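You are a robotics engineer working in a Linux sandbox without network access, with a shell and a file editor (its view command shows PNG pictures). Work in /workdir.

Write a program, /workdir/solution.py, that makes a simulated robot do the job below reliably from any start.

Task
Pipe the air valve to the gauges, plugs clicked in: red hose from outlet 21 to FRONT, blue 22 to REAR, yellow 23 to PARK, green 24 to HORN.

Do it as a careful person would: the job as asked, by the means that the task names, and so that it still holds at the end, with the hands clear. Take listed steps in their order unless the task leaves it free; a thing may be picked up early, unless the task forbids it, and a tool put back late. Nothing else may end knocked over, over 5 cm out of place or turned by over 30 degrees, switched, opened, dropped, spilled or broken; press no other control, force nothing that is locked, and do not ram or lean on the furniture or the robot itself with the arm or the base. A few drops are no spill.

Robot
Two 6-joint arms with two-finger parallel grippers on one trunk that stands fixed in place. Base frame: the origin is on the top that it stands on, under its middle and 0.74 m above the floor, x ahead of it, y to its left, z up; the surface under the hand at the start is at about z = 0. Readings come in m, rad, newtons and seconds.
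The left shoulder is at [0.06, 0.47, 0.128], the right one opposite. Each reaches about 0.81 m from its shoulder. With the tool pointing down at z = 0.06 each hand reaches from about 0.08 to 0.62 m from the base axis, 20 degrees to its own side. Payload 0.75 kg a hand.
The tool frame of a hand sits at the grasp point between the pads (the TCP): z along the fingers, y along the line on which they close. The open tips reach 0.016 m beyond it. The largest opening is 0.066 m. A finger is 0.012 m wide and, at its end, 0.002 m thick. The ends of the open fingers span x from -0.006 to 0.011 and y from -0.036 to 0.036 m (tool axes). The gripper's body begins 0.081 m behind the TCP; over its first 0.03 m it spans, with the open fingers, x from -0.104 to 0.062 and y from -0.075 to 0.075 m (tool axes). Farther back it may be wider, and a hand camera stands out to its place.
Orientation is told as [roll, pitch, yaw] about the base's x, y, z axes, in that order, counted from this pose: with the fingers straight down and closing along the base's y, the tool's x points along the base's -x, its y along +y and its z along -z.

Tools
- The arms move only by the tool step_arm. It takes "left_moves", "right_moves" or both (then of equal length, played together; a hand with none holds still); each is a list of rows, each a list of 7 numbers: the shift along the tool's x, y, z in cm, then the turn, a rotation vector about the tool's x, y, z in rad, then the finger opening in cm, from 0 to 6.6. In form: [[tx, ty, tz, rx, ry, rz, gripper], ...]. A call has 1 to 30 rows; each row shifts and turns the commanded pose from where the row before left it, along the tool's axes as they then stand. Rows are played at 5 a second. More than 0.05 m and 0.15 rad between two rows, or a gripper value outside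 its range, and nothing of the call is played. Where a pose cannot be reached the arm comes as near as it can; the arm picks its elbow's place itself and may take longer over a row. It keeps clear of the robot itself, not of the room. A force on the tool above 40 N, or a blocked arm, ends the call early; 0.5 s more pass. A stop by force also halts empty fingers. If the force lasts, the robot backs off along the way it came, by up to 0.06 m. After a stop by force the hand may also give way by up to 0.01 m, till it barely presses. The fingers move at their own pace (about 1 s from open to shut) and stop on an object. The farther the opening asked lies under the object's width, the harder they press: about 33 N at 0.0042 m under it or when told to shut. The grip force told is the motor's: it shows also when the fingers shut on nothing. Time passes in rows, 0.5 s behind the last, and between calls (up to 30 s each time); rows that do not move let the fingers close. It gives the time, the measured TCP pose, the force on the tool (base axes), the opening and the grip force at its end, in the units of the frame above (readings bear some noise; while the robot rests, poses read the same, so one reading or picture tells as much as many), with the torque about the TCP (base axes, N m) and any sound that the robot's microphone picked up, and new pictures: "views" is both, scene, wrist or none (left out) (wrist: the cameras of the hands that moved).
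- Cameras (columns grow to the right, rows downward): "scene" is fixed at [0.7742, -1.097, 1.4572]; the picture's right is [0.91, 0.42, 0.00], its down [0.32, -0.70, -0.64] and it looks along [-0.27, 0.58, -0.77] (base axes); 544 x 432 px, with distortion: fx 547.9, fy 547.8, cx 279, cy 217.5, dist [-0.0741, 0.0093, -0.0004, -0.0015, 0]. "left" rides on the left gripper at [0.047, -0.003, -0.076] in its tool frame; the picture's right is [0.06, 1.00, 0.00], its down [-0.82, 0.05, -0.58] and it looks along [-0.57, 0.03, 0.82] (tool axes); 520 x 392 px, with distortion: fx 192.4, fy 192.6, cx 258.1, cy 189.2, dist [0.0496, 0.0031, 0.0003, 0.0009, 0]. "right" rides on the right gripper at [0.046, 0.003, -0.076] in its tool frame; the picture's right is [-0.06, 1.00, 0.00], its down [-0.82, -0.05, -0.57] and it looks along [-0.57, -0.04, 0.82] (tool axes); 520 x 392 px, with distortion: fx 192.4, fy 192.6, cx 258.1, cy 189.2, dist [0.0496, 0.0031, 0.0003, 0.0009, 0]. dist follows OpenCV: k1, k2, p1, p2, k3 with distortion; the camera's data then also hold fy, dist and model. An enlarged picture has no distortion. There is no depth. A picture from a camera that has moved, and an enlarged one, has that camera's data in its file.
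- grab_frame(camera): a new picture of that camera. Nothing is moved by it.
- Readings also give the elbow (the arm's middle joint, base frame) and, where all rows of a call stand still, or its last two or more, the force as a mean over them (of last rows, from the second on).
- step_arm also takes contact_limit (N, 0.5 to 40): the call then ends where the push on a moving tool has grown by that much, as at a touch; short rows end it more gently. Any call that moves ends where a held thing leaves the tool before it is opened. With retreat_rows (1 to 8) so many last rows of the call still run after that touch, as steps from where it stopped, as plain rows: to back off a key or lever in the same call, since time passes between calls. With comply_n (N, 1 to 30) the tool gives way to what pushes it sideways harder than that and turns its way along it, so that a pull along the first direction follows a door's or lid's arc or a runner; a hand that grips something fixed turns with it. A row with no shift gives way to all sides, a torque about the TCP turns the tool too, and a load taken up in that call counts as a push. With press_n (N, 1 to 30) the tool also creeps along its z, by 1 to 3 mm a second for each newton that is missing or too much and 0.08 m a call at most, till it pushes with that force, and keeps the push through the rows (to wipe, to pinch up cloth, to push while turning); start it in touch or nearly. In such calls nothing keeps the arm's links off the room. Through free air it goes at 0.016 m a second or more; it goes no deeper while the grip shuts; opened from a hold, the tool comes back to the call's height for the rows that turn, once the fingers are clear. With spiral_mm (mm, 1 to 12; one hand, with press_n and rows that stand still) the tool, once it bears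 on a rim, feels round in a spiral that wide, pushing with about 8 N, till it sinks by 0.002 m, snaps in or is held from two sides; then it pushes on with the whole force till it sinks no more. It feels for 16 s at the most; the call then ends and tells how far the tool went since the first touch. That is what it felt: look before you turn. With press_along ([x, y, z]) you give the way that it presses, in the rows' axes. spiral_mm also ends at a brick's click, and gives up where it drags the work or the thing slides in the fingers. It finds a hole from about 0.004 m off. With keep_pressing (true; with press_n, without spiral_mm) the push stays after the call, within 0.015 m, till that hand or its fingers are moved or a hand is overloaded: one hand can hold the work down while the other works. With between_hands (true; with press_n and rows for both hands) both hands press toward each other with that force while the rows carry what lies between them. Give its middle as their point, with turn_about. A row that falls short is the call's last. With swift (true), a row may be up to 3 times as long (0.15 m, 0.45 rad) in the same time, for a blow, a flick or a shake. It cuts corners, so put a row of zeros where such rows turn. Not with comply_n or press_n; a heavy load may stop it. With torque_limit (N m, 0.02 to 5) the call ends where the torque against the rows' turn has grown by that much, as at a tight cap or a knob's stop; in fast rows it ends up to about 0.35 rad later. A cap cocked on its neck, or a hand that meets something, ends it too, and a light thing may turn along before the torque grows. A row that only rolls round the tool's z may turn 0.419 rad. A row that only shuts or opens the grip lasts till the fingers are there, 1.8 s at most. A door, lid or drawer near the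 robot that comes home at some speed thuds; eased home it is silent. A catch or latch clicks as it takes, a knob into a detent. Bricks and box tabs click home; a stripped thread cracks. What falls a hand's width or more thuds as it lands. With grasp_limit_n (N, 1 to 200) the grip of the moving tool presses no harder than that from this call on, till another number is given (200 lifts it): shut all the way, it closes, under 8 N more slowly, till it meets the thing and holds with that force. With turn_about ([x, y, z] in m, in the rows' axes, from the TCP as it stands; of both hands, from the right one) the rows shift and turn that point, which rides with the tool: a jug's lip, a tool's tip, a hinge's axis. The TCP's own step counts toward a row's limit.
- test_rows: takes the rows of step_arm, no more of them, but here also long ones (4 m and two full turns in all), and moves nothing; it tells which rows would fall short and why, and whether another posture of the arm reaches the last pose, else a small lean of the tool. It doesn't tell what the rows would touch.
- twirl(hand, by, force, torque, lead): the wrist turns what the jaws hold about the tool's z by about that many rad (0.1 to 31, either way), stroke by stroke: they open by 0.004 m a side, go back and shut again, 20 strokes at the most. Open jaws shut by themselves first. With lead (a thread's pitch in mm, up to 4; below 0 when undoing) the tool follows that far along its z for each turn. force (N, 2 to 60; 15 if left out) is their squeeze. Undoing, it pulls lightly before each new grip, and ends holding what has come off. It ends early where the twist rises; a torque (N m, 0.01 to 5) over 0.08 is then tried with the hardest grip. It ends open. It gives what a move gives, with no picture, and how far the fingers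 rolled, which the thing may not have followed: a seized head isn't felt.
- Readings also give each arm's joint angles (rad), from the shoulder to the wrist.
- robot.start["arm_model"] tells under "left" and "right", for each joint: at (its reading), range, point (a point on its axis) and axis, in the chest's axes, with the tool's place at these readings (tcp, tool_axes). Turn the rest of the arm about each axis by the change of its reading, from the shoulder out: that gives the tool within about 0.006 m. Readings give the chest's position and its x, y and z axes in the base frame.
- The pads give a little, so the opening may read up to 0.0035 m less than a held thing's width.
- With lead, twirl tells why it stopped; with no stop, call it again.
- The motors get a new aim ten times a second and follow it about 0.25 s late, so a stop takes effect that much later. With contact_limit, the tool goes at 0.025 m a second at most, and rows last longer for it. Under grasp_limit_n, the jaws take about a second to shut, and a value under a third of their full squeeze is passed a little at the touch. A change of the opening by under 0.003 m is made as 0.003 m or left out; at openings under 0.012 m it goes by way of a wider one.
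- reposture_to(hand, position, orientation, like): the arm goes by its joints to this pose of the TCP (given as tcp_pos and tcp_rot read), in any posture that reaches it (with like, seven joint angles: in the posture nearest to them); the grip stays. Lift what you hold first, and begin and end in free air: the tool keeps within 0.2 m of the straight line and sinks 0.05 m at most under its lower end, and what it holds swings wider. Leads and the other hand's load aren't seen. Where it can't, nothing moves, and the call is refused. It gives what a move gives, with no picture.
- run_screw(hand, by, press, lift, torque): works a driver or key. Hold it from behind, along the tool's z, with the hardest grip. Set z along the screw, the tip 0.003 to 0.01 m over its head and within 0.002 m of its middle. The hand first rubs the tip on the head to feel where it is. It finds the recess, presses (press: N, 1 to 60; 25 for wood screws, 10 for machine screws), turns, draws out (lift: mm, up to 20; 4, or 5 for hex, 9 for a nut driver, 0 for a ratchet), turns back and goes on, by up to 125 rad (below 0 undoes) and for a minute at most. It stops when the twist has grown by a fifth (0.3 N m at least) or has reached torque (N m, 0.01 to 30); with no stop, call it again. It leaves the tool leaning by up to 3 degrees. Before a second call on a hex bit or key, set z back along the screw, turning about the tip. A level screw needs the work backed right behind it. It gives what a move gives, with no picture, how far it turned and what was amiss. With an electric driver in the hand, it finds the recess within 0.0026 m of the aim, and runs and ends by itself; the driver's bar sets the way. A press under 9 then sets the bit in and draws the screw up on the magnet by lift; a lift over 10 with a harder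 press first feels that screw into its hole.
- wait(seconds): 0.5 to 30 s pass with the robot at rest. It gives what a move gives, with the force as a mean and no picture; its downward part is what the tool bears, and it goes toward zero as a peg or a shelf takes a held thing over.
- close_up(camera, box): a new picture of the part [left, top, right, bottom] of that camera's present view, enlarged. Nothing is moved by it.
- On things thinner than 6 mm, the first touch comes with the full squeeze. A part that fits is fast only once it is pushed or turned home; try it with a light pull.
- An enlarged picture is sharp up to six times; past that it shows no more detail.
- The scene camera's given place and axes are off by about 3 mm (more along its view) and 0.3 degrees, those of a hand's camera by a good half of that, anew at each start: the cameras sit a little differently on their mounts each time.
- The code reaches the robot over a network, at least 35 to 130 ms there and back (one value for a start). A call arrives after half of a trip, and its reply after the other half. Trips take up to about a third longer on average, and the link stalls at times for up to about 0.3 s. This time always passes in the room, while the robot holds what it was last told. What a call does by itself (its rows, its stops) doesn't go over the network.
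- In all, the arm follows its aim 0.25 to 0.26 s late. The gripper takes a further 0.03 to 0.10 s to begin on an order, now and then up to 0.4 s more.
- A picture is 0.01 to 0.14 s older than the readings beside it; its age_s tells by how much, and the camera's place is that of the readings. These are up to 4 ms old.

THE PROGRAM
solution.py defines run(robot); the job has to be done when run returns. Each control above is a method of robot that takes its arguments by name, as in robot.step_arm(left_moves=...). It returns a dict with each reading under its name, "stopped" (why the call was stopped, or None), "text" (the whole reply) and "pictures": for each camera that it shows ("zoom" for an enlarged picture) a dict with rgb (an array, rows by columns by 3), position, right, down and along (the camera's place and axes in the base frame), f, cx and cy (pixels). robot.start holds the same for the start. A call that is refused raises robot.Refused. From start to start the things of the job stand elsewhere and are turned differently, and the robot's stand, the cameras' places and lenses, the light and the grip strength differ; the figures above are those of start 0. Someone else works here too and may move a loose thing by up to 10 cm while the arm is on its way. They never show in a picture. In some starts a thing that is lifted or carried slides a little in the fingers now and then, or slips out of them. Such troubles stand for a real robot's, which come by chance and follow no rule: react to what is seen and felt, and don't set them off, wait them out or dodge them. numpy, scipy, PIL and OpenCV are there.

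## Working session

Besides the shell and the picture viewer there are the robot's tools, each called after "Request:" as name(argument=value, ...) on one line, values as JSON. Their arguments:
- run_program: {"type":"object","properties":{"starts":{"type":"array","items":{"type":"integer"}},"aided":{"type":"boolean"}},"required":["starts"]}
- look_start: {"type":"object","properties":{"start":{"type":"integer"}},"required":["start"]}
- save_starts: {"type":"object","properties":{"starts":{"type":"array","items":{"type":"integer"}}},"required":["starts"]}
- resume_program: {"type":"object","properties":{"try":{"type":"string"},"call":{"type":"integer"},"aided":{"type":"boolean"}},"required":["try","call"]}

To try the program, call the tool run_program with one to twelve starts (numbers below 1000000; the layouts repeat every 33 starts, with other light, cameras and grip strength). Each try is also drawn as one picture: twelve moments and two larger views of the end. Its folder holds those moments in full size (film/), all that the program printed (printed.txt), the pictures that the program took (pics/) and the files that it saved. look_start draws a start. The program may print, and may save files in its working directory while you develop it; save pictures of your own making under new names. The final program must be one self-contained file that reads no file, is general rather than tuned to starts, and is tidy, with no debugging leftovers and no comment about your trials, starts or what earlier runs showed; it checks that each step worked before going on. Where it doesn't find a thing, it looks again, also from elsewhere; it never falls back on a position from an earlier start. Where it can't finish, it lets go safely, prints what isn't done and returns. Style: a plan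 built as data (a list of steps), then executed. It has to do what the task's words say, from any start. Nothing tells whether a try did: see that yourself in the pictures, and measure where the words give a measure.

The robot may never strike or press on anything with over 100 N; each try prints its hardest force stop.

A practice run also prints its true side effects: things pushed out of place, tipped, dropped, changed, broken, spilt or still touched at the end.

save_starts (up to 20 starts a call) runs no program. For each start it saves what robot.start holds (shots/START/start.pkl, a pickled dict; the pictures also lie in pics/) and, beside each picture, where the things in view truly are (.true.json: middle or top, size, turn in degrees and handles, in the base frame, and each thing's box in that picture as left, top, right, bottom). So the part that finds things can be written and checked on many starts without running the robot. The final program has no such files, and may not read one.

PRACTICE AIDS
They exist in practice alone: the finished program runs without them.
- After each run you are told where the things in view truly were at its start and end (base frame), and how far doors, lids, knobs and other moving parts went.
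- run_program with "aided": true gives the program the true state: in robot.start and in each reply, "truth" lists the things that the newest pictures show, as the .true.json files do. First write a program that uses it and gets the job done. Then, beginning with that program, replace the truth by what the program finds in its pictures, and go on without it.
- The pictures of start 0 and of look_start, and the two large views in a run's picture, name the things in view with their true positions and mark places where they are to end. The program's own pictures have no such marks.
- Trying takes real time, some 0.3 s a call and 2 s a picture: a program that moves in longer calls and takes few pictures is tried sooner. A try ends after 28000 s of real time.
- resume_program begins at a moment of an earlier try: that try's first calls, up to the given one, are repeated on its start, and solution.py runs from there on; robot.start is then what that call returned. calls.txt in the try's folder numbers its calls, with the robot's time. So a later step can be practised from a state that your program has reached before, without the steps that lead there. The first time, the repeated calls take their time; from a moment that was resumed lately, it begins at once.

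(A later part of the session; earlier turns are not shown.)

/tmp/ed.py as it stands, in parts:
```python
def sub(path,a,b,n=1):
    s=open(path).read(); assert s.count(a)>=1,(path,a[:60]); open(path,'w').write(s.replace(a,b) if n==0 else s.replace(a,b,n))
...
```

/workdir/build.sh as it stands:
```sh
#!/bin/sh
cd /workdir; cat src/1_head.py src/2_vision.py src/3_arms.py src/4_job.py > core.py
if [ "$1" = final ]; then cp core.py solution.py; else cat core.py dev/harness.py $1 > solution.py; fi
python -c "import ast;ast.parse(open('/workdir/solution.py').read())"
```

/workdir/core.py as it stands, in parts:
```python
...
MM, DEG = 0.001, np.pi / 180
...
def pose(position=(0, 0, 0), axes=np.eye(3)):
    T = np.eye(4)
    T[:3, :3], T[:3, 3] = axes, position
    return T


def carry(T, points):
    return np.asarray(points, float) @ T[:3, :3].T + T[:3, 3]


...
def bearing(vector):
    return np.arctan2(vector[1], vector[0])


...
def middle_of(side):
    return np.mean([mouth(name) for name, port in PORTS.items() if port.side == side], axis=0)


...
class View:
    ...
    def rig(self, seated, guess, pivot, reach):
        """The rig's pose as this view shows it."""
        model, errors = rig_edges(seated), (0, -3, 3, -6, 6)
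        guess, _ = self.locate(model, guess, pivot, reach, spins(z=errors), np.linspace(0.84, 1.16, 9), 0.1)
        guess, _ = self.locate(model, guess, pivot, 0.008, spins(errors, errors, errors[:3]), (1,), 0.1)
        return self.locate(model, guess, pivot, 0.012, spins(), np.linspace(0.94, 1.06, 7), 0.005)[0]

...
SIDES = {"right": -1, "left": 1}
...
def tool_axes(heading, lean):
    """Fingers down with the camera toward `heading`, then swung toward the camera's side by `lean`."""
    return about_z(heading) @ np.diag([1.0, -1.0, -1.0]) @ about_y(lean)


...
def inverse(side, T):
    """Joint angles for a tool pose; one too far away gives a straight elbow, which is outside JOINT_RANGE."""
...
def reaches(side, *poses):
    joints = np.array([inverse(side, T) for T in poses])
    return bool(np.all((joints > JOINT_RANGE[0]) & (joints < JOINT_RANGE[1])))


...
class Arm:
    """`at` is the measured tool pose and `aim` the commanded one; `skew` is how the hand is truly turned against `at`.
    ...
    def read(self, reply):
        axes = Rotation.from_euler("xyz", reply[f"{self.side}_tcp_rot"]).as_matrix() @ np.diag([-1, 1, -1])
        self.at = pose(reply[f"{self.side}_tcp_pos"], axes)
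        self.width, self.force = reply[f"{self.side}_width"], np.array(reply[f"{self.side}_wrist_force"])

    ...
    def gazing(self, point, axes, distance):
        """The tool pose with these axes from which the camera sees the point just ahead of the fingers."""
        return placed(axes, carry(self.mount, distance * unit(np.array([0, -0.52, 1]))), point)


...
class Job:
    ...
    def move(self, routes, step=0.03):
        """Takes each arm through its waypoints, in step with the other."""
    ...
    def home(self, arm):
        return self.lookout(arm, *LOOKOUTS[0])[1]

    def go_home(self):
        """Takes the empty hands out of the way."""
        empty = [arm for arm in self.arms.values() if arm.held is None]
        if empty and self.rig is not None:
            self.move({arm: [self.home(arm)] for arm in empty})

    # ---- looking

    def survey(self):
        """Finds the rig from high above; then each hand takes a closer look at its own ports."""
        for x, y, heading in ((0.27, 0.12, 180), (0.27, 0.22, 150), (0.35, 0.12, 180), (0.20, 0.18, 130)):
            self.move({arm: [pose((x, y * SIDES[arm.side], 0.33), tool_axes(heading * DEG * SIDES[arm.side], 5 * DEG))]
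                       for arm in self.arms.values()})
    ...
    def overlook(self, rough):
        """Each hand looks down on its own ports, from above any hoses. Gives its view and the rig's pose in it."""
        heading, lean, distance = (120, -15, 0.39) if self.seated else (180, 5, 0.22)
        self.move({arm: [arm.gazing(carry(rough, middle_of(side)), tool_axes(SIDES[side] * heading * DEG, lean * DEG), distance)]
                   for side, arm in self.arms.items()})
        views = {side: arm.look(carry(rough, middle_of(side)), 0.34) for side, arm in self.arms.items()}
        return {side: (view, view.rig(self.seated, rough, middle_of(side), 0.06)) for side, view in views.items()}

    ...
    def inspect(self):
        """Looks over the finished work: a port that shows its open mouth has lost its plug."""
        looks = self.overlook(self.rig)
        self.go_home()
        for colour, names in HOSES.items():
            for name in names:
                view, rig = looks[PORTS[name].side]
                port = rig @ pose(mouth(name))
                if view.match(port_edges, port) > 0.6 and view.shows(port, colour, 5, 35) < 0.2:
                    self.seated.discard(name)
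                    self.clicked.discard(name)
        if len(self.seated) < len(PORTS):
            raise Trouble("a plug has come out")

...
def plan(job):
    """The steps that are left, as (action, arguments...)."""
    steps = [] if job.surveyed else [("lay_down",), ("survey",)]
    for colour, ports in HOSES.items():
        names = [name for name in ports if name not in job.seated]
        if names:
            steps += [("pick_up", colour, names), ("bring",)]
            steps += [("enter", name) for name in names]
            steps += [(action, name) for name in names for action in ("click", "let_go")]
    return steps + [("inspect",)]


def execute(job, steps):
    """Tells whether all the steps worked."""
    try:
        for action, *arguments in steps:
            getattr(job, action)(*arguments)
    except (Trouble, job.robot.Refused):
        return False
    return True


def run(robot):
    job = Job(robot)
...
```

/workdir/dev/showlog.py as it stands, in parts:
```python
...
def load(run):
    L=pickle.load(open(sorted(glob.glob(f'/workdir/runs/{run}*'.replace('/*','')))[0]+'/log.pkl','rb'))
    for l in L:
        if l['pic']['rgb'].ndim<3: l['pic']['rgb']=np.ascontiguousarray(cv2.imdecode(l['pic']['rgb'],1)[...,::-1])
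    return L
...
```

```bash
cd /workdir; cat src/2_vision.py
```

```text
# ---------------------------------------------------------------- edge models: rows of a point and its direction

def line(a, b, step=1.0 * MM, trim=0.6 * MM):
    length = np.linalg.norm(b - a)
    along = np.linspace(trim, length - trim, max(2, int(length / step)))[:, None]
    return np.hstack([a + along * (b - a) / length, np.tile((b - a) / length, (len(along), 1))])


def circle(radius, z, angles):
    c, s, o = np.cos(angles), np.sin(angles), np.zeros(len(angles))
    return np.column_stack([radius * c, radius * s, o + z, -s, c, o])


def hexagon(radius, z, phase=0.0):
    return circle(radius, z, phase + np.arange(6) * np.pi / 3)[:, :3]


def facing(corners, eye):
    middle = (corners + np.roll(corners, -1, 0)) / 2
    return np.sum(unit(middle * [1, 1, 0]) * unit(eye - middle), axis=1)


def flanks(radius, z0, z1, eye):
    view, half = bearing(eye), np.arccos(min(1.0, radius / np.hypot(*eye[:2])))
    sides = circle(radius, 0, np.array([view - half, view + half]))[:, :3]
    return [line(side + z0 * UP, side + z1 * UP, trim=0.3 * MM) for side in sides]


def plug_edges(eye):
    rims = [hexagon(r * MM, z * MM) for r, z in ((8.66, 0), (8.66, -6.3), (8.3, -7.1), (8.3, -26.3), (7.5, -27))]
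    seen = facing(rims[0], eye) > 0.12
    edges = [circle(2.9 * MM, PLUG_TIP[2], bearing(eye) + np.linspace(-0.9, 0.9, 8))]
    for i in range(6):
        if seen[i] or seen[i - 1]:
            edges += [line(rims[k][i], rims[k + 1][i], 1.5 * MM) for k in (0, 2)]
        if seen[i]:
            edges += [line(rim[i], rim[(i + 1) % 6], 1.3 * MM) for rim in rims]
    for radius, z0, z1 in ((3.82, 2.5, 5.5), (3.82, 8.2, 11.5), (4.8, -34.0, -29.0)):
        edges += flanks(radius * MM, z0 * MM, z1 * MM, eye)
    return np.vstack(edges)


def port_edges(eye, empty=True):
    top, rim, foot = (hexagon(r * MM, z * MM, np.pi / 6) for r, z in ((10.65, 0), (11.45, -0.8), (11.45, -6)))
    side, rise = facing(rim, eye), unit(eye)[2]
    around = np.linspace(0, 2 * np.pi, 24, endpoint=False)
    edges = [circle(radius * MM, 0, around) for radius in (5.1, 4.2) if empty]
    for i in range(6):
        outline = foot if side[i] > 0 else rim if side[i] + 0.87 * rise > 0 else top
        if empty or side[i] > 0:
            edges.append(line(outline[i], outline[(i + 1) % 6], 1.5 * MM, 1.0 * MM))
        if (side[i] > 0) != (side[i - 1] > 0) and rise < 0.8:
            edges.append(line(rim[i], foot[i]))
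    return np.vstack(edges + [np.zeros((0, 6))])


def rig_edges(seated):
    top = np.c_[MANIFOLD, np.full(4, -6 * MM)]
    outline = [line(top[i - 1], top[i], 4 * MM, 3 * MM) for i in range(4)]
    return lambda eye: np.vstack(
        outline + [port_edges(eye - mouth(name), name not in seated) + [*mouth(name), 0, 0, 0] for name in PORTS])


# ---------------------------------------------------------------- pictures

ROLLS = (0, -15, 15, 30)


def doubled(normal):
    """Directions at twice their angle, so that opposite ones are alike."""
    return np.c_[normal ** 2 @ [1, -1], 2 * normal.prod(1)]


class View:
    """An enlarged, undistorted picture. Poses that go in and come out are in the base frame."""

    def __init__(self, picture, camera):
        self.rgb = cv2.GaussianBlur(picture["rgb"].astype(np.float32), (0, 0), 0.8)
        self.f, self.centre = picture["f"], np.array([picture["cx"], picture["cy"]])
        self.size = np.array(self.rgb.shape[1::-1])
        self.camera = camera
        r, g, b = cv2.split(self.rgb)
        grey = (r + g + b) / 3
        self.gain = 1 / (cv2.GaussianBlur(grey, (0, 0), 12) + 25)
        self.layers = cv2.merge([grey, r - g, (r + g) / 2 - b])

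    def project(self, points):
        return points[..., :2] / np.maximum(points[..., 2:], 1e-3) * self.f + self.centre

    def pixels(self, points):
        return self.project(carry(inv(self.camera), points))

    def inside(self, uv):
        return np.all((uv >= 2) & (uv < self.size - 3), axis=-1)

    @staticmethod
    def sample(image, uv):
        return cv2.remap(image, np.clip(uv, -9, 9999).astype(np.float32), None, cv2.INTER_LINEAR,
                         borderMode=cv2.BORDER_REPLICATE)

    def mask(self, colour):
        r, g, b = cv2.split(np.log(self.rgb + 12))
        red, blue = r - g, b - g
        masks = {"red": (red > 0.24) & (red + blue > 0.17), "green": (red < -0.25) & (blue < -0.05),
                 "blue": (blue > 0.1) & (blue - red > 0.36), "yellow": (blue + 1.5 * red < -0.4) & (red > -0.2)}
        return (masks[colour] & (self.rgb.max(2) > 30)).astype(np.uint8)

    def outline(self, model, T):
        """The model's edge points in view (camera frame), their pixels and the edges' normals in the picture."""
        T = inv(self.camera) @ T
        edges = model(inv(T)[:3, 3])
        points = carry(T, edges[:, :3])
        uv = self.project(points)
        along = self.project(points + 1e-4 * edges[:, 3:] @ T[:3, :3].T) - uv
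        keep = self.inside(uv) & (points[:, 2] > 0.02)
        return points[keep], uv[keep], unit(along[keep] + 1e-9) @ [[0, 1], [-1, 0]], len(edges)

    def edge_offsets(self, uv, normal, reach):
        """How far along each normal the nearest clear edge lies, and how clear it is."""
        steps = np.arange(-reach - 1.5, reach + 1.6, 0.5)
        across = uv[:, None] + steps[:, None] * normal[:, None]
        along = (normal @ [[0, 1], [-1, 0]])[:, None]
        profile = sum(self.sample(self.layers, across + k * along) for k in (-1.5, 0, 1.5)) / 3
        slope = np.linalg.norm(profile[:, 2:] - profile[:, :-2], axis=2) * self.sample(self.gain, uv[:, None])
        left, mid, right, steps = slope[:, :-2], slope[:, 1:-1], slope[:, 2:], steps[2:-2]
        merit = np.where((mid >= left) & (mid > right), np.sqrt(mid) * np.exp(-(steps / (reach + 1)) ** 2), 0)
        at = np.arange(len(uv)), merit.argmax(1)
        bend = np.maximum(2 * mid[at] - left[at] - right[at], 1e-6)
        offset = steps[at[1]] + 0.25 * np.clip((right[at] - left[at]) / bend, -1, 1)
        return offset, np.where(merit[at] > 0, np.clip(mid[at] / 0.04 - 0.25, 0, 1), 0)

    def refine(self, model, T, pivot, axes, slack):
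        """Pulls the model onto the picture's edges, within about `slack` of these axes. Gives pose and match."""
        to_camera = inv(self.camera)
        prior = np.r_[np.full(3, 1 / 0.02), np.full(3, 1 / slack)] ** 2
        for reach in (6, 5, 4, 3, 2, 2, 1.5, 1.5):
            points, uv, normal, _ = self.outline(model, T)
            if len(uv) < 20:
                return T, 0.0
            offset, strength = self.edge_offsets(uv, normal, reach)
            push = np.c_[normal, -np.sum(normal * points[:, :2], 1) / points[:, 2]] * self.f / points[:, 2:]
            lever = points - carry(to_camera @ T, pivot)
            J = np.hstack([push @ to_camera[:3, :3], np.cross(lever, push) @ to_camera[:3, :3]])
            drift, step = np.r_[0, 0, 0, turn_of(T[:3, :3] @ axes.T)], np.zeros(6)
            for scale in (reach, reach / 2, reach / 3):
                weight = strength / (1 + ((offset - J @ step) / scale) ** 2) ** 2 / 4
                step = np.linalg.solve(J.T @ (J * weight[:, None]) + np.diag(prior),
                                       J.T @ (weight * offset) - prior * drift)
            T = placed(turn(step[3:]) @ T[:3, :3], pivot, carry(T, pivot) + step[:3])
        return T, self.match(model, T)

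    def hits(self, uv, normal):
        offset, strength = self.edge_offsets(uv, normal, 2)
        return strength * np.exp(-(offset / 1.2) ** 2)

    def match(self, model, T):
        """The share of the model's edges that the picture shows."""
        _, uv, normal, total = self.outline(model, T)
        return self.hits(uv, normal).sum() / total if len(uv) >= 20 else 0.0

    def evidence(self, model, T):
        """How much more of the model the picture shows than clutter would, by length in the picture."""
        points, uv, normal, _ = self.outline(model, T)
        if len(uv) < 20:
            return 0.0
        weight = (self.sample(self.gain, uv[None])[0] > 0) * 0.12 / np.linalg.norm(points, axis=1)
        return weight @ (self.hits(uv, normal) - 0.4)

    @cached_property
    def directions(self):
        gx, gy = (cv2.Sobel(self.layers, cv2.CV_32F, *d, scale=1 / 8) * self.gain[..., None] for d in ((1, 0), (0, 1)))
        xx, yy, xy = (gx * gx).sum(2), (gy * gy).sum(2), (gx * gy).sum(2)
        return cv2.GaussianBlur(cv2.merge([xx - yy, 2 * xy]) / (xx + yy + 0.03 ** 2)[..., None], (0, 0), 1.5)

    def swivel(self, model, T, pivot):
        """The best few fits of the model, turned every way by up to 12 degrees about its pivot."""
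        points, _, normal, _ = self.outline(model, T)
        if len(points) < 20:
            return []
        centre, turns = carry(inv(self.camera) @ T, pivot), turn(spins(*[range(-12, 13, 2)] * 3))
        field = self.sample(cv2.GaussianBlur(self.directions, (0, 0), 1.5),
                            self.project((points - centre) @ turns.transpose(0, 2, 1) + centre))
        scores = np.sum(field * doubled(normal) / points[:, 2:], axis=(1, 2))
        starts = [self.camera @ placed(turns[i], centre, centre) @ inv(self.camera) @ T for i in np.argsort(-scores)[:3]]
        return [self.refine(model, start, pivot, start[:3, :3], 0.1)[0] for start in starts]

    def locate(self, model, guess, pivot, reach, turns, depths, slack, colour=None):
        """The best fit within `reach` (m, across the view) of the guess, tried at several turns and distances.

        With a colour, the pivot has to lie on it.
        """
        eye, centre = self.camera[:3, 3], carry(guess, pivot)
        ray = carry(inv(self.camera), centre)
        span = int(np.clip(reach * self.f / max(ray[2], 0.02), 2, 200))
        field = cv2.copyMakeBorder(self.directions, *[span] * 4, cv2.BORDER_CONSTANT, value=0)
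        allowed = 1 if colour is None else cv2.getRectSubPix(self.mask(colour), [2 * span + 1] * 2, self.project(ray))
        starts = []
        for T in (placed(guess[:3, :3] @ turn(t), pivot, eye + d * (centre - eye)) for t in turns for d in depths):
            _, uv, normal, total = self.outline(model, T)
            if len(uv) < 20:
                continue
            xy = np.rint(uv).astype(int)
            low, high = xy.min(0), xy.max(0) + 1
            template = np.zeros((*(high - low)[::-1], 2), np.float32)
            np.add.at(template, tuple((xy - low).T[::-1]), doubled(normal))
            window = field[low[1]:high[1] + 2 * span, low[0]:high[0] + 2 * span]
            _, score, _, at = cv2.minMaxLoc(allowed * cv2.matchTemplate(window, template, cv2.TM_CCORR))
            shift = np.array([at[0] - span, at[1] - span, 0]) * ray[2] / self.f
            swing = turn(self.camera[:3, :3] @ np.cross(unit(ray), unit(ray + shift)))
            starts.append((score / total, placed(swing, eye, eye) @ T, T[:3, :3]))
        starts.sort(key=lambda start: -start[0])
        fits = [self.refine(model, T, pivot, axes, slack) for _, T, axes in starts[:6]]
        return max(fits, key=lambda fit: fit[1], default=(guess, 0.0))

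    def manifold(self):
        """How well the blue top of the manifold shows, and the rough pose of the rig that follows from it."""
        step, low = 2 * MM, np.array([-0.05, -0.6])
        x, y = np.meshgrid(*(start + step * np.arange(n) for start, n in zip(low, (350, 600))), indexing="ij")
        uv = self.pixels(np.dstack([x, y, np.full_like(x, RIG_HEIGHT - 0.012)]))
        blue = (self.sample(self.mask("blue"), uv) * self.inside(uv)).astype(np.float32)
        middle, grid = MANIFOLD.mean(0), np.moveaxis(np.mgrid[-75:76, -75:76], 0, 2) * step
        best = (0.0, None)
        for yaw in np.arange(-45, 46, 2) * DEG:
            beyond = np.max(np.abs(grid @ about_z(yaw)[:2, :2]) - (MANIFOLD[2] - middle), axis=2)
            template = np.where(beyond < 0, 1.0, np.where(beyond < 0.015, -0.5, 0.0)) / np.sum(beyond < 0)
            _, score, _, at = cv2.minMaxLoc(cv2.filter2D(blue, -1, template, borderType=cv2.BORDER_CONSTANT))
            if score > best[0]:
                best = score, placed(about_z(yaw), np.r_[middle, 0], np.r_[low + step * np.array(at[::-1]), RIG_HEIGHT])
        return best

    def lumps(self, colour, height):
        """Places where that colour is as thick as a plug's body at about this height, or somewhat above it."""
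        mask = cv2.morphologyEx(self.mask(colour), cv2.MORPH_CLOSE, np.ones((3, 3), np.uint8))
        thickness = cv2.distanceTransform(mask, cv2.DIST_L2, cv2.DIST_MASK_PRECISE)
        places = []
        for _ in range(40):
            _, radius, _, at = cv2.minMaxLoc(thickness)
            if radius < 2.5:
                break
            cv2.circle(thickness, at, int(2.5 * radius), 0, -1)
            ray = np.r_[(np.array(at) - self.centre) / self.f, 1]
            place = carry(self.camera, ray * self.f * PLUG_RADIUS / radius)
            eye = self.camera[:3, 3]
            share = (height - eye[2]) / (place[2] - eye[2])
            if 0.5 < share < 2.0:
                places.append(eye + (place - eye) * (share if share < 1.15 else 1))
        return places

    def is_plug(self, plug, match, colour):
        """Whether the fit is of a whole plug, seen from its side, with a body of that colour and a steel nose."""
        end_on = abs(unit(plug[:3, 3] - self.camera[:3, 3]) @ plug[:3, 2]) > 0.85
        body = {name: self.shows(plug, name, -24, -10) for name in HOSES}
        return (match > 0.45 and not end_on and self.inside(self.pixels(carry(plug, [PLUG_TIP / 2, PLUG_TAIL]))).all()
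                and body.pop(colour) > 0.6 and max(body.values()) < 0.2 and self.shows(plug, colour, 7, 13) < 0.5)

    def plug_near(self, place, colour):
        """The plug of that colour at about this place, however it is turned; None if there is none."""
        ray = unit(place - self.camera[:3, 3])
        seeds = [axes_along(ray) @ about_z(heading * DEG) @ about_y((90 + dip) * DEG) @ about_z((roll - 90) * DEG)
                 for heading, dip, roll in product(range(0, 360, 10), (0, -30, 30), (-20, 0, 20))]
        rough, _ = self.locate(plug_edges, pose(place - PLUG_MIDDLE), PLUG_MIDDLE, 0.010,
                               [turn_of(seed) for seed in seeds], (1, 0.88, 1.12), 0.3, colour)
        fits = [self.locate(plug_edges, rough @ placed(about_y(flip), PLUG_MIDDLE, PLUG_MIDDLE), PLUG_MIDDLE, 0.008,
                            spins((0, -12, 12), z=ROLLS), (0.92, 1, 1.08), 0.2, colour) for flip in (0, np.pi)]
        # The hose leaves the plug at its tail, never at its nose.
        fits = [(plug, match) for plug, match in fits if self.is_plug(plug, match, colour)
                and np.linalg.norm(carry(plug, PLUG_MIDDLE) - place) < 0.07
                and self.shows(plug, colour, -44, -37) >= self.shows(plug, colour, 10, 17)]
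        return max(fits, key=lambda fit: fit[1])[0] if fits else None

    def blank_out(self, plug):
        """Leaves the plug's own edges out of later fits."""
        for radius, ends in ((9.5 * MM, (0.5 * MM, -0.04)), (5 * MM, (0, PLUG_TIP[2]))):
            corners = np.vstack([circle(radius, z, np.arange(12) * np.pi / 6)[:, :3] for z in ends])
            cv2.fillConvexPoly(self.gain, cv2.convexHull(np.int32(self.pixels(carry(plug, corners)))), 0)

    def rig(self, seated, guess, pivot, reach):
        """The rig's pose as this view shows it."""
        model, errors = rig_edges(seated), (0, -3, 3, -6, 6)
        guess, _ = self.locate(model, guess, pivot, reach, spins(z=errors), np.linspace(0.84, 1.16, 9), 0.1)
        guess, _ = self.locate(model, guess, pivot, 0.008, spins(errors, errors, errors[:3]), (1,), 0.1)
        return self.locate(model, guess, pivot, 0.012, spins(), np.linspace(0.94, 1.06, 7), 0.005)[0]

    def open_ports(self, guess):
        """The places of the few things around this pose that look most like an open port."""
        across = axes_along(unit(guess[:3, 3] - self.camera[:3, 3]))
        fits = [self.locate(port_edges, pose(across @ [x, y, 0]) @ guess, np.zeros(3), 0.015, spins(),
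                            np.geomspace(0.7, 1.4, 9), 0.1) for x, y in product((-0.03, 0, 0.03), repeat=2)]
        places = []
        for port, match in sorted(fits, key=lambda fit: -fit[1]):
            if match > 0.45 and all(np.linalg.norm(self.pixels(port[:3, 3]) - self.pixels(other)) > 10 for other in places):
                places.append(port[:3, 3])
        return places[:4]

    def rig_close_by(self, seated, guess, name):
        """The rig's pose in a low view of that port, and the evidence for it. Each port seen is tried under each name."""
        model = rig_edges(seated)
        fits = [self.rig(seated, guess, mouth(name), 0.035)]
        for place, other in product(self.open_ports(guess @ pose(mouth(name))), PORTS):
            if other not in seated and np.linalg.norm(carry(guess, mouth(other)) - place) < 0.055:
                fits += self.swivel(model, placed(guess[:3, :3], mouth(other), place), mouth(other))
        return max(((rig, self.evidence(model, rig)) for rig in fits), key=lambda fit: fit[1])

    def port(self, guess, reach):
        """The pose of one open port, turned as guessed, and its match."""
        port, match = self.locate(port_edges, guess, np.zeros(3), reach, spins(), 1 + reach * np.linspace(-9, 9, 9), 0.005)
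        in_reach = apart(port, guess)[0] < 2 * reach + 0.008 and self.inside(self.pixels(port[:3, 3]))
        return port, match if in_reach else 0.0

    def shows(self, plug, colour, start, end):
        """The share of a stretch of the plug's axis, given in mm, that has this colour."""
        stretch = np.outer(np.linspace(start, end, 9) * MM, UP)
        return self.sample(self.mask(colour), self.pixels(carry(plug, stretch))[None]).mean()


def camera_pose(picture):
    axes = np.array([picture["right"], picture["down"], picture["along"]]).T
    return pose(picture["position"], Rotation.from_matrix(axes).as_matrix())
```

```bash
cd /workdir; cat dev/harness.py; ls runs | tail -30; cat dev/st.sh dev/tr.sh
```

```text
# ================= trial harness (not part of the final program)
import pickle as _pk, time as _time, traceback as _tb
np.set_printoptions(precision=1, suppress=True, linewidth=200)
_LOG, _TXT, _S = [], [], dict(t=0, step='', calls=0)
def _p(*a): _TXT.append(f"{_S['t']:.0f} " + ' '.join(map(str, a)))
def _wrap(cls, name, after=None, before=None):
    f = getattr(cls, name)
    def g(*a, **k):
        if before: before(*a, **k)
        r = f(*a, **k)
        if after: after(r, *a, **k)
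        return r
    setattr(cls, name, g)
_STATE = {}
_KEYS = ('aim', 'opening', 'mount', 'route', 'held', 'port', 'heading', 'target', 'snapped', 'skew')
def _snap():
    job = _S.get('job')
    if job is not None:
        _STATE[_S['calls']] = dict(arms={a.side: {k: __import__('copy').copy(getattr(a, k)) for k in _KEYS} for a in job.arms.values()}, seated=set(job.seated), plugs=dict(job.plugs), rig=job.rig, lane=job.lane, step=_S['step'], port=_S.get('port'))
def _restore(robot):
    job = Job(robot); st = _S['resume']; _S['job'] = job
    for side, d in st['arms'].items():
        for k, v in d.items():
            if v is not None or k != 'aim': setattr(job.arms[side], k, v)
    job.seated = set(st['seated']); job.plugs = dict(st['plugs']); job.rig = st['rig']; job.lane = st.get('lane', 0.147); job.clicked = set(job.seated); job.surveyed = True
    return job
class _Robot:
    def __init__(s, r):
        s.r, s.start, s.Refused = r, dict(r.start), r.Refused
        if _S.get('resume'): s.start['pictures'] = _S['resume']['pictures']
    def close_up(s, **k):
        r = s.r.close_up(**k); p = r['pictures']['zoom']; _S['truth'] = r.get('truth')
        _LOG.append(dict(cam=k['camera'], pic=dict(p, rgb=cv2.imencode('.jpg', p['rgb'][..., ::-1], [1, 97])[1]), tag=_S['step'], fits=[], t=_S['t']))
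        _S['calls'] += 1
        return r
    def step_arm(s, **k):
        r = s.r.step_arm(**k); _S['t'] = r['time_s']; _S['calls'] += 1; _snap()
        ex = [l for l in r['text'].split('\n') if not l.startswith(('left_', 'right_', 'chest', 'time_s', 'left joints', 'right joints', 'stopped in', 'stops so far'))]
        if ex or (r['stopped'] and 'as was asked' not in r['stopped']): _p('  !! call', _S['calls'], (r['stopped'] or '')[:150], ex)
        return r
def _loc(r, v, model, guess, pivot, reach, *a, **k):
    T, q = r; kind = 'plug' if model is plug_edges else 'port' if model is port_edges else 'rig'
    if q > 0: _LOG[-1]['fits'].append((kind, T, q, v.outline(model, T)[1], guess, np.array(pivot), reach))
    _p(f'    pic {len(_LOG)-1} {kind} q {q:.2f} d', (carry(T, pivot) - carry(guess, pivot)) * 1000, 'rot', np.degrees(turn_of(T[:3, :3] @ guess[:3, :3].T)))
_wrap(View, 'locate', _loc)
def _true(arm):
    P = [t for t in _S.get('truth') or [] if t['name'].endswith('plug')]
    if not P: return []
    t = min(P, key=lambda t: np.linalg.norm(t['centre'] - carry(arm.at @ arm.held, [0, 0, -0.0107])))
    return ['TRUE z', t['centre'][2], 'tilt', t.get('tilt')]
def _sp(ok, job, arm, name):
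    if not ok: return _p('  sight', name, 'FAILED')
    _p(f'  sight {name} tip', arm.tip() * 1000, 'axis', np.degrees((inv(arm.port) @ arm.at @ arm.held)[:2, 2]), 'skew', np.degrees(turn_of(arm.skew[:3, :3])))
_wrap(Job, 'sight_port', _sp)
_wrap(Job, 'sight_rig', _sp)
_wrap(Job, 'sight_held', lambda r, job, arm: _p('  held', arm.held[:3, 3] * 1000, np.degrees(np.arctan2(*arm.held[[0, 2], 2])).round(1), 'off', (inv(arm.held)[:3, 3] - grip_on_plug(GRIP_LEAN)[:3, 3]) * 1000, 'w', arm.width, *_true(arm)))
_wrap(Job, 'find', lambda r, job, c, names: _p('  found', {n: ((inv(job.rig) @ p)[:3, 3] * 1000, (inv(job.rig) @ p)[:3, 2]) for n, p in job.plugs.items()}))
def _rc(r, v, seated, guess, name):
    T, e = r; _TXT[:] = [l for l in _TXT if f' pic {len(_LOG)-1} ' not in l]; _LOG[-1]['fits'] = [('rig', T, e, v.outline(rig_edges(seated), T)[1], guess, mouth(name), 0.035)]
    _p(f'    pic {len(_LOG)-1} rig evidence {e:.0f} d', (carry(T, mouth(name)) - carry(guess, mouth(name))) * 1000, 'rot', np.degrees(turn_of(T[:3, :3] @ guess[:3, :3].T)))
_wrap(View, 'rig_close_by', _rc)
for _n in ('feel', 'rock'):
    _wrap(Job, _n, lambda r, job, arm, f, *a, _n=_n: _p(f'  {_n} {f}', *a, 'tip', arm.tip() * 1000, 'F', arm.force, 'w', arm.width, 'call', _S['calls']))
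_wrap(Job, 'settle', lambda r, job, arm, goal, tol: _p('  settled', (arm.at[:3, 3] - goal[:3, 3]) * 1000, round(np.degrees(apart(arm.at, goal)[1]), 1)))
_wrap(Job, 'take', lambda r, job, c, name, *a: (lambda arm: _p(f'  gripped {arm.side} z', arm.at[2, 3].round(4), 'F', arm.force))(job.arm_of(name)))
_wrap(Job, 'grip_ferrule', lambda r, job, arm: _p('  FERRULE w', arm.width))
def _mv(r, job, routes, *a, **k):
    for arm, route in routes.items():
        bad = [i for i, T in enumerate(route) if not reaches(arm.side, T)]
        _p(f'    moved {arm.side}', (arm.at[:3, 3] - route[-1][:3, 3]) * 1000, *(['UNREACH', bad, inverse(arm.side, route[bad[0]]).round(2).tolist()] if bad else []))
_wrap(Job, 'move', _mv)
def _step(name):
    def before(job, *a):
        _S['step'] = name + ' ' + ' '.join(getattr(x, 'side', None) or str(x) for x in a); _S['job'] = job; _snap(); _p('STEP', _S['step'], 'call', _S['calls'])
    return before
for _n in ('survey', 'find', 'pick_up', 'shift', 'catch', 'take', 'bring', 'enter', 'click', 'let_go', 'retreat', 'lay_down', 'inspect'):
    if hasattr(Job, _n): _wrap(Job, _n, before=_step(_n))
_ti = Trouble.__init__
def _trouble(self, *a):
    _ti(self, *a); _p('TROUBLE', *a); print(f"{_S['t']:.0f}s [{_S['step']}]", *a)
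Trouble.__init__ = _trouble
_run = run
def run(robot):
    R = _Robot(robot); t0 = _time.time()
    try: _run(R)
    except Exception as e:
        _p(_tb.format_exc()); print('EXC', repr(e)[:200])
    finally:
        job = _S.get('job')
        if job is not None:
            print('seated', len(job.seated), 'real', round(_time.time() - t0))
            if job.rig is not None:
                sc = R.start['pictures']['scene']; c = carry(inv(camera_pose(sc)), job.rig[:3, 3] + [0.04, 0, 0.06]); c = c[:2] / c[2] * sc['f'] + [sc['cx'], sc['cy']]
                x, y = np.clip(c - [90, 71], 0, [544 - 180, 432 - 143]); _S['step'] = 'end'
                R.close_up(camera='scene', box=[int(x), int(y), int(x) + 180, int(y) + 143])
        _pk.dump(_LOG, open('log.pkl', 'wb')); _STATE['pictures'] = {c: {k: (np.zeros(v.shape[:2] + (0,), np.uint8) if k == 'rgb' else v) for k, v in p.items()} for c, p in R.start['pictures'].items()}; _pk.dump(_STATE, open('state.pkl', 'wb')); open('trace.txt', 'w').write('\n'.join(_TXT))
044_start4
045_start100
045_start102
045_start105
045_start108
045_start110
045_start111
045_start114
045_start115
046_start102
047_start116
047_start117
047_start119
047_start120
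047_start121
047_start122
047_start124
047_start125
048_start127
048_start128
048_start129
048_start130
048_start131
048_start155
048_start201
048_start202
048_start204
048_start210
048_start214
048_start219
#!/bin/sh
# st.sh RUN t0 t1 : steps, found plugs, troubles only
awk -v a=$2 -v b=$3 '$1+0>=a && $1+0<=b' /workdir/runs/$1/trace.txt | grep "STEP \(take\|shift\|catch\|bring\)\|found\|TROUBLE\|thud" | sed -E "s/array//g; s/[()]//g; s/([0-9]{2})\.[0-9]?/\1/g; s/ +/ /g; s/(\.[0-9]{2})[0-9]+/\1/g; s/ call [0-9]+//" | cut -c1-150
#!/bin/sh
# tr.sh RUN t0 t1 [grep -v pattern]
awk -v a=$2 -v b=$3 '$1+0>=a && $1+0<=b' /workdir/runs/$1*/trace.txt | grep -v "${4:-zzzz}" | cut -c1-190
```

```bash
cd /workdir; cat runs/048_start202/printed.txt; dev/st.sh 048_start202 0 2000 | head -90
```

```text
417s [take yellow PARK] the plug slipped out of the right hand
538s [take yellow PARK] the left hand cannot grip the plug where it lies
594s [take yellow PARK] the left hand cannot grip the plug where it lies
718s [take yellow PARK] the plug slipped out of the right hand
seated 8 real 2920
31 found {'21': [ 136, -249, -44], [-0., -1., 0.], 'FRONT': [155 , 292, -35 ], [-0., 1., -0.]}
31 STEP take red 21
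48 STEP take red FRONT
72 STEP bring
192 found {'22': [ 215, -253, -45], [-0., -1., 0.], 'REAR': [233, 293, -36], [-0., 1., -0.]}
192 STEP take blue 22
209 STEP take blue REAR
240 STEP bring
375 found {'23': [ 94, -312, -39], [-0.1, -1. , 0.1], 'PARK': [121, 227, -35], [ 0., 1., -0.]}
375 STEP take yellow 23
395 STEP take yellow PARK
417 TROUBLE the plug slipped out of the right hand
459 found {'23': [ 62, -311, -36], [-0.1, -1. , 0.1], 'PARK': [127, 225, -36 ], [ 0., 1., -0.]}
459 STEP take yellow 23 0.26
471 STEP shift right
518 found {'23': [ 138, -328, -45 ], [ 0., -1., 0.], 'PARK': [124, 211 , -35], [-0., 1., -0.]}
518 STEP take yellow 23
534 STEP take yellow PARK
538 TROUBLE the left hand cannot grip the plug where it lies
574 found {'23': [ 148, -328, -40], [ 0., -1., 0.], 'PARK': [124 , 211, -35], [-0., 1., -0.]}
574 STEP take yellow 23
590 STEP take yellow PARK
594 TROUBLE the left hand cannot grip the plug where it lies
632 found {'23': [ 153, -327, -41], [ 0.1, -1. , 0. ], 'PARK': [123, 211, -35], [-0., 1., -0.]}
632 STEP take yellow PARK 0.26
645 STEP shift left
676 found {'23': [ 150, -305, -41], [ 0.1, -1. , 0. ], 'PARK': [126, 234, -35], [-0., 1., -0.]}
676 STEP take yellow 23
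689 STEP take yellow PARK
718 TROUBLE the plug slipped out of the right hand
762 found {'23': [ 108, -308, -40], [-0. , -1. , 0.1], 'PARK': [133, 232, -35], [-0., 1., -0.]}
762 STEP take yellow 23
774 STEP take yellow PARK
797 STEP bring
931 found {'24': [ 187, -314, -41], [ 0. , -1. , 0.1], 'HORN': [195, 229, -37 ], [-0., 1., -0.]}
931 STEP take green 24
947 STEP take green HORN
978 STEP bring
```

```bash
cd /workdir; python - <<'E'
import pickle, numpy as np, glob
exec(open('core.py').read())
np.set_printoptions(precision=3, suppress=True, linewidth=200)
class R: pass
for run in ['048_start130','048_start201','048_start127']:
    st=pickle.load(open(f'runs/{run}/state.pkl','rb'))
    k=max(x for x in st if x!='pictures'); s=st[k]; rig=s['rig']; print(run, rig[:3,3], np.degrees(bearing(rig[:3,0])))
    for side in SIDES:
        a=Arm.__new__(Arm); a.mount=s['arms'][side]['mount']; a.side=side
        T=a.gazing(carry(rig, middle_of(side)), tool_axes(SIDES[side]*120*DEG,-15*DEG),0.39)
        print(' ',side,'overlook',T[:3,3],inverse(side,T),'home',s['arms'][side]['aim'][:3,3])
for side in SIDES:
  for p in [(0.10,0.25,0.36),(0.10,0.22,0.36),(0.08,0.25,0.34),(0.10,0.25,0.33)]:
    for h,l in ((120,-15),(90,-15),(90,-30)):
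        T=pose((p[0],p[1]*SIDES[side],p[2]),tool_axes(SIDES[side]*h*DEG,l*DEG)); print(side,p,h,l,reaches(side,T),inverse(side,T))
E
ls runs/048_start130 runs/048_start130/film
```

```text
048_start130 [0.246 0.022 0.059] 0.23265689880578858
  right overlook [ 0.208 -0.174  0.357] [ 1.119 -0.188  1.36  -0.019  1.709  0.067] home [ 0.415 -0.272  0.237]
  left overlook [0.228 0.197 0.357] [-1.016 -0.221  1.394 -0.008  1.707  0.029] home [0.413 0.317 0.237]
048_start201 [0.244 0.044 0.059] -0.4904236965253824
  right overlook [ 0.205 -0.152  0.358] [ 1.161 -0.123  1.291 -0.03   1.714  0.105] home [ 0.409 -0.252  0.238]
  left overlook [0.226 0.218 0.357] [-0.976 -0.28   1.449 -0.019  1.711  0.066] home [0.414 0.337 0.237]
048_start127 [ 0.258 -0.039  0.059] -4.254288039918746
  right overlook [ 0.211 -0.235  0.358] [ 0.99  -0.35   1.507  0.015  1.723 -0.053] home [ 0.404 -0.345  0.238]
  left overlook [0.246 0.134 0.357] [-1.069 -0.003  1.156  0.006  1.727 -0.021] home [0.446 0.243 0.237]
right (0.1, 0.25, 0.36) 120 -15 True [ 1.49  -0.504  1.614 -0.114  1.793  0.404]
right (0.1, 0.25, 0.36) 90 -15 True [ 1.337 -0.513  1.619  0.061  1.779 -0.213]
right (0.1, 0.25, 0.36) 90 -30 True [ 1.249 -0.678  1.786  0.159  1.533 -0.287]
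right (0.1, 0.22, 0.36) 120 -15 True [ 1.502 -0.415  1.551 -0.116  1.768  0.418]
right (0.1, 0.22, 0.36) 90 -15 True [ 1.372 -0.425  1.558  0.052  1.751 -0.183]
right (0.1, 0.22, 0.36) 90 -30 True [ 1.31  -0.593  1.742  0.13   1.485 -0.238]
right (0.08, 0.25, 0.34) 120 -15 True [ 1.604 -0.533  1.706 -0.139  1.744  0.517]
right (0.08, 0.25, 0.34) 90 -15 True [ 1.453 -0.551  1.717  0.031  1.715 -0.11 ]
right (0.08, 0.25, 0.34) 90 -30 True [ 1.406 -0.72   1.879  0.083  1.466 -0.152]
right (0.1, 0.25, 0.33) 120 -15 True [ 1.49  -0.544  1.749 -0.112  1.699  0.415]
right (0.1, 0.25, 0.33) 90 -15 True [ 1.337 -0.552  1.754  0.06   1.685 -0.219]
right (0.1, 0.25, 0.33) 90 -30 True [ 1.249 -0.718  1.914  0.16   1.446 -0.301]
left (0.1, 0.25, 0.36) 120 -15 True [-1.49  -0.504  1.614  0.114  1.793 -0.404]
left (0.1, 0.25, 0.36) 90 -15 True [-1.337 -0.513  1.619 -0.061  1.779  0.213]
left (0.1, 0.25, 0.36) 90 -30 True [-1.249 -0.678  1.786 -0.159  1.533  0.287]
left (0.1, 0.22, 0.36) 120 -15 True [-1.502 -0.415  1.551  0.116  1.768 -0.418]
left (0.1, 0.22, 0.36) 90 -15 True [-1.372 -0.425  1.558 -0.052  1.751  0.183]
left (0.1, 0.22, 0.36) 90 -30 True [-1.31  -0.593  1.742 -0.13   1.485  0.238]
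left (0.08, 0.25, 0.34) 120 -15 True [-1.604 -0.533  1.706  0.139  1.744 -0.517]
left (0.08, 0.25, 0.34) 90 -15 True [-1.453 -0.551  1.717 -0.031  1.715  0.11 ]
left (0.08, 0.25, 0.34) 90 -30 True [-1.406 -0.72   1.879 -0.083  1.466  0.152]
left (0.1, 0.25, 0.33) 120 -15 True [-1.49  -0.544  1.749  0.112  1.699 -0.415]
left (0.1, 0.25, 0.33) 90 -15 True [-1.337 -0.552  1.754 -0.06   1.685  0.219]
left (0.1, 0.25, 0.33) 90 -30 True [-1.249 -0.718  1.914 -0.16   1.446  0.301]
runs/048_start130:
calls.txt
film
film.png
log.pkl
pics
printed.txt
solution.py
state.pkl
trace.txt

runs/048_start130/film:
00_0s.png
01_37s.png
02_59s.png
03_91s.png
04_124s.png
05_159s.png
06_202s.png
07_257s.png
08_318s.png
09_420s.png
10_527s.png
11_638s.png
```

```bash
cd /workdir; python - <<'E'
import cv2
a=cv2.imread('start0/pics/000_scene.png'); b=cv2.imread('runs/048_start130/film/11_638s.png'); print(a.shape,b.shape)
import numpy as np
b=cv2.resize(b,(int(b.shape[1]*a.shape[0]/b.shape[0]),a.shape[0]))
cv2.imwrite('view/a.png',np.hstack([a,b]))
E
```

```text
(432, 544, 3) (400, 640, 3)
```

View /workdir/view/a.png

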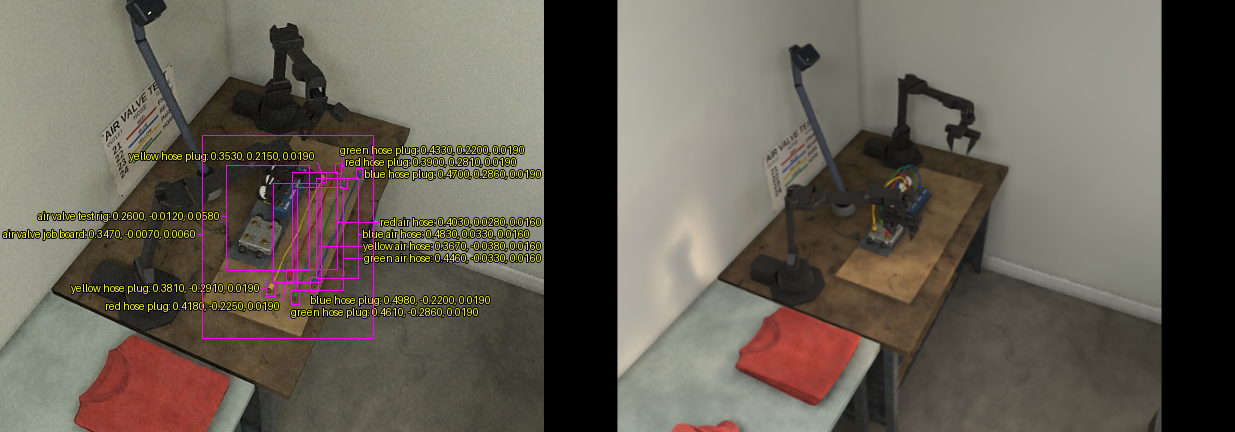

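```bash
cd /workdir/dev; cat ed.py; python - <<'E'
from ed import *
sub(J, '''        looks = self.overlook(self.rig)
        self.go_home()
        for colour''', '''        looks = self.overlook(self.rig)
        for colour''')
sub(J, '''            self.move({arm: [self.home(arm)] for arm in empty})

''', '''            self.move({arm: [self.home(arm)] for arm in empty})

    def park(self):
        """Draws the hands back from over the finished work."""
        self.move({arm: [pose((0.14, 0.28 * SIDES[side], 0.36), tool_axes(SIDES[side] * 120 * DEG, -15 * DEG))]
                   for side, arm in self.arms.items()})

''')
sub(J, '''    return steps + [("inspect",)]''', '''    return steps + [("inspect",), ("park",)]''')
sub(J, '''    try:
        for action, *arguments in steps:
            getattr(job, action)(*arguments)
    except (Trouble, job.robot.Refused):
        return False
    return True
''', '''    for action, *arguments in steps:
        try:
            getattr(job, action)(*arguments)
        except (Trouble, job.robot.Refused) as trouble:
            print(f"Step {action} did not work: {trouble}.")
            return False
    return True
''')
E
cd ..; sed -i 's/_ti(self, \*a); _p(.TROUBLE., \*a); print(f"{_S\[.t.\]:.0f}s \[{_S\[.step.\]}\]", \*a)/_ti(self, *a); _p("TROUBLE", *a); print(f"{_S['"'t'"']:.0f}s [{_S['"'step'"']}]", end=" ")/' dev/harness.py; grep -n "TROUBLE" dev/harness.py; ./build.sh; python - <<'E'
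exec(open('/workdir/core.py').read())
for side in SIDES:
    T=pose((0.14, 0.28 * SIDES[side], 0.36), tool_axes(SIDES[side] * 120 * DEG, -15 * DEG)); print(reaches(side,T), inverse(side,T))
used=[0,2,4,5,7,8,10,13,14,19,24,27,100,102,105,108,110,111,114,115,116,117,119,120,121,122,124,125,127,128,129,130,131,155,201,202,204,210,214,219]
import collections
c=collections.Counter(u%33 for u in used if u>=100); print(sorted(c.items())); print([l for l in range(33) if l not in c])
E
```

```text
def sub(path,a,b,n=1):
    s=open(path).read(); assert s.count(a)>=1,(path,a[:60]); open(path,'w').write(s.replace(a,b) if n==0 else s.replace(a,b,n))
def between(path,a,b,new):
    s=open(path).read(); i=s.index(a); j=s.index(b,i); open(path,'w').write(s[:i]+new+s[j:])
V,A,J,H=('/workdir/src/'+n+'.py' for n in ('2_vision','3_arms','4_job','1_head'))
82:    _ti(self, *a); _p("TROUBLE", *a); print(f"{_S['t']:.0f}s [{_S['step']}]", end=" ")
True [ 1.21388318 -0.56537724  1.65177363 -0.04407522  1.7966529   0.15122906]
True [-1.21388318 -0.56537724  1.65177363  0.04407522  1.7966529  -0.15122906]
[(1, 1), (3, 2), (4, 1), (6, 2), (9, 1), (11, 1), (12, 2), (15, 1), (16, 2), (17, 1), (18, 1), (20, 1), (21, 2), (22, 1), (23, 2), (25, 1), (26, 1), (28, 1), (29, 1), (30, 1), (31, 1), (32, 1)]
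[0, 2, 5, 7, 8, 10, 13, 14, 19, 24, 27]
```

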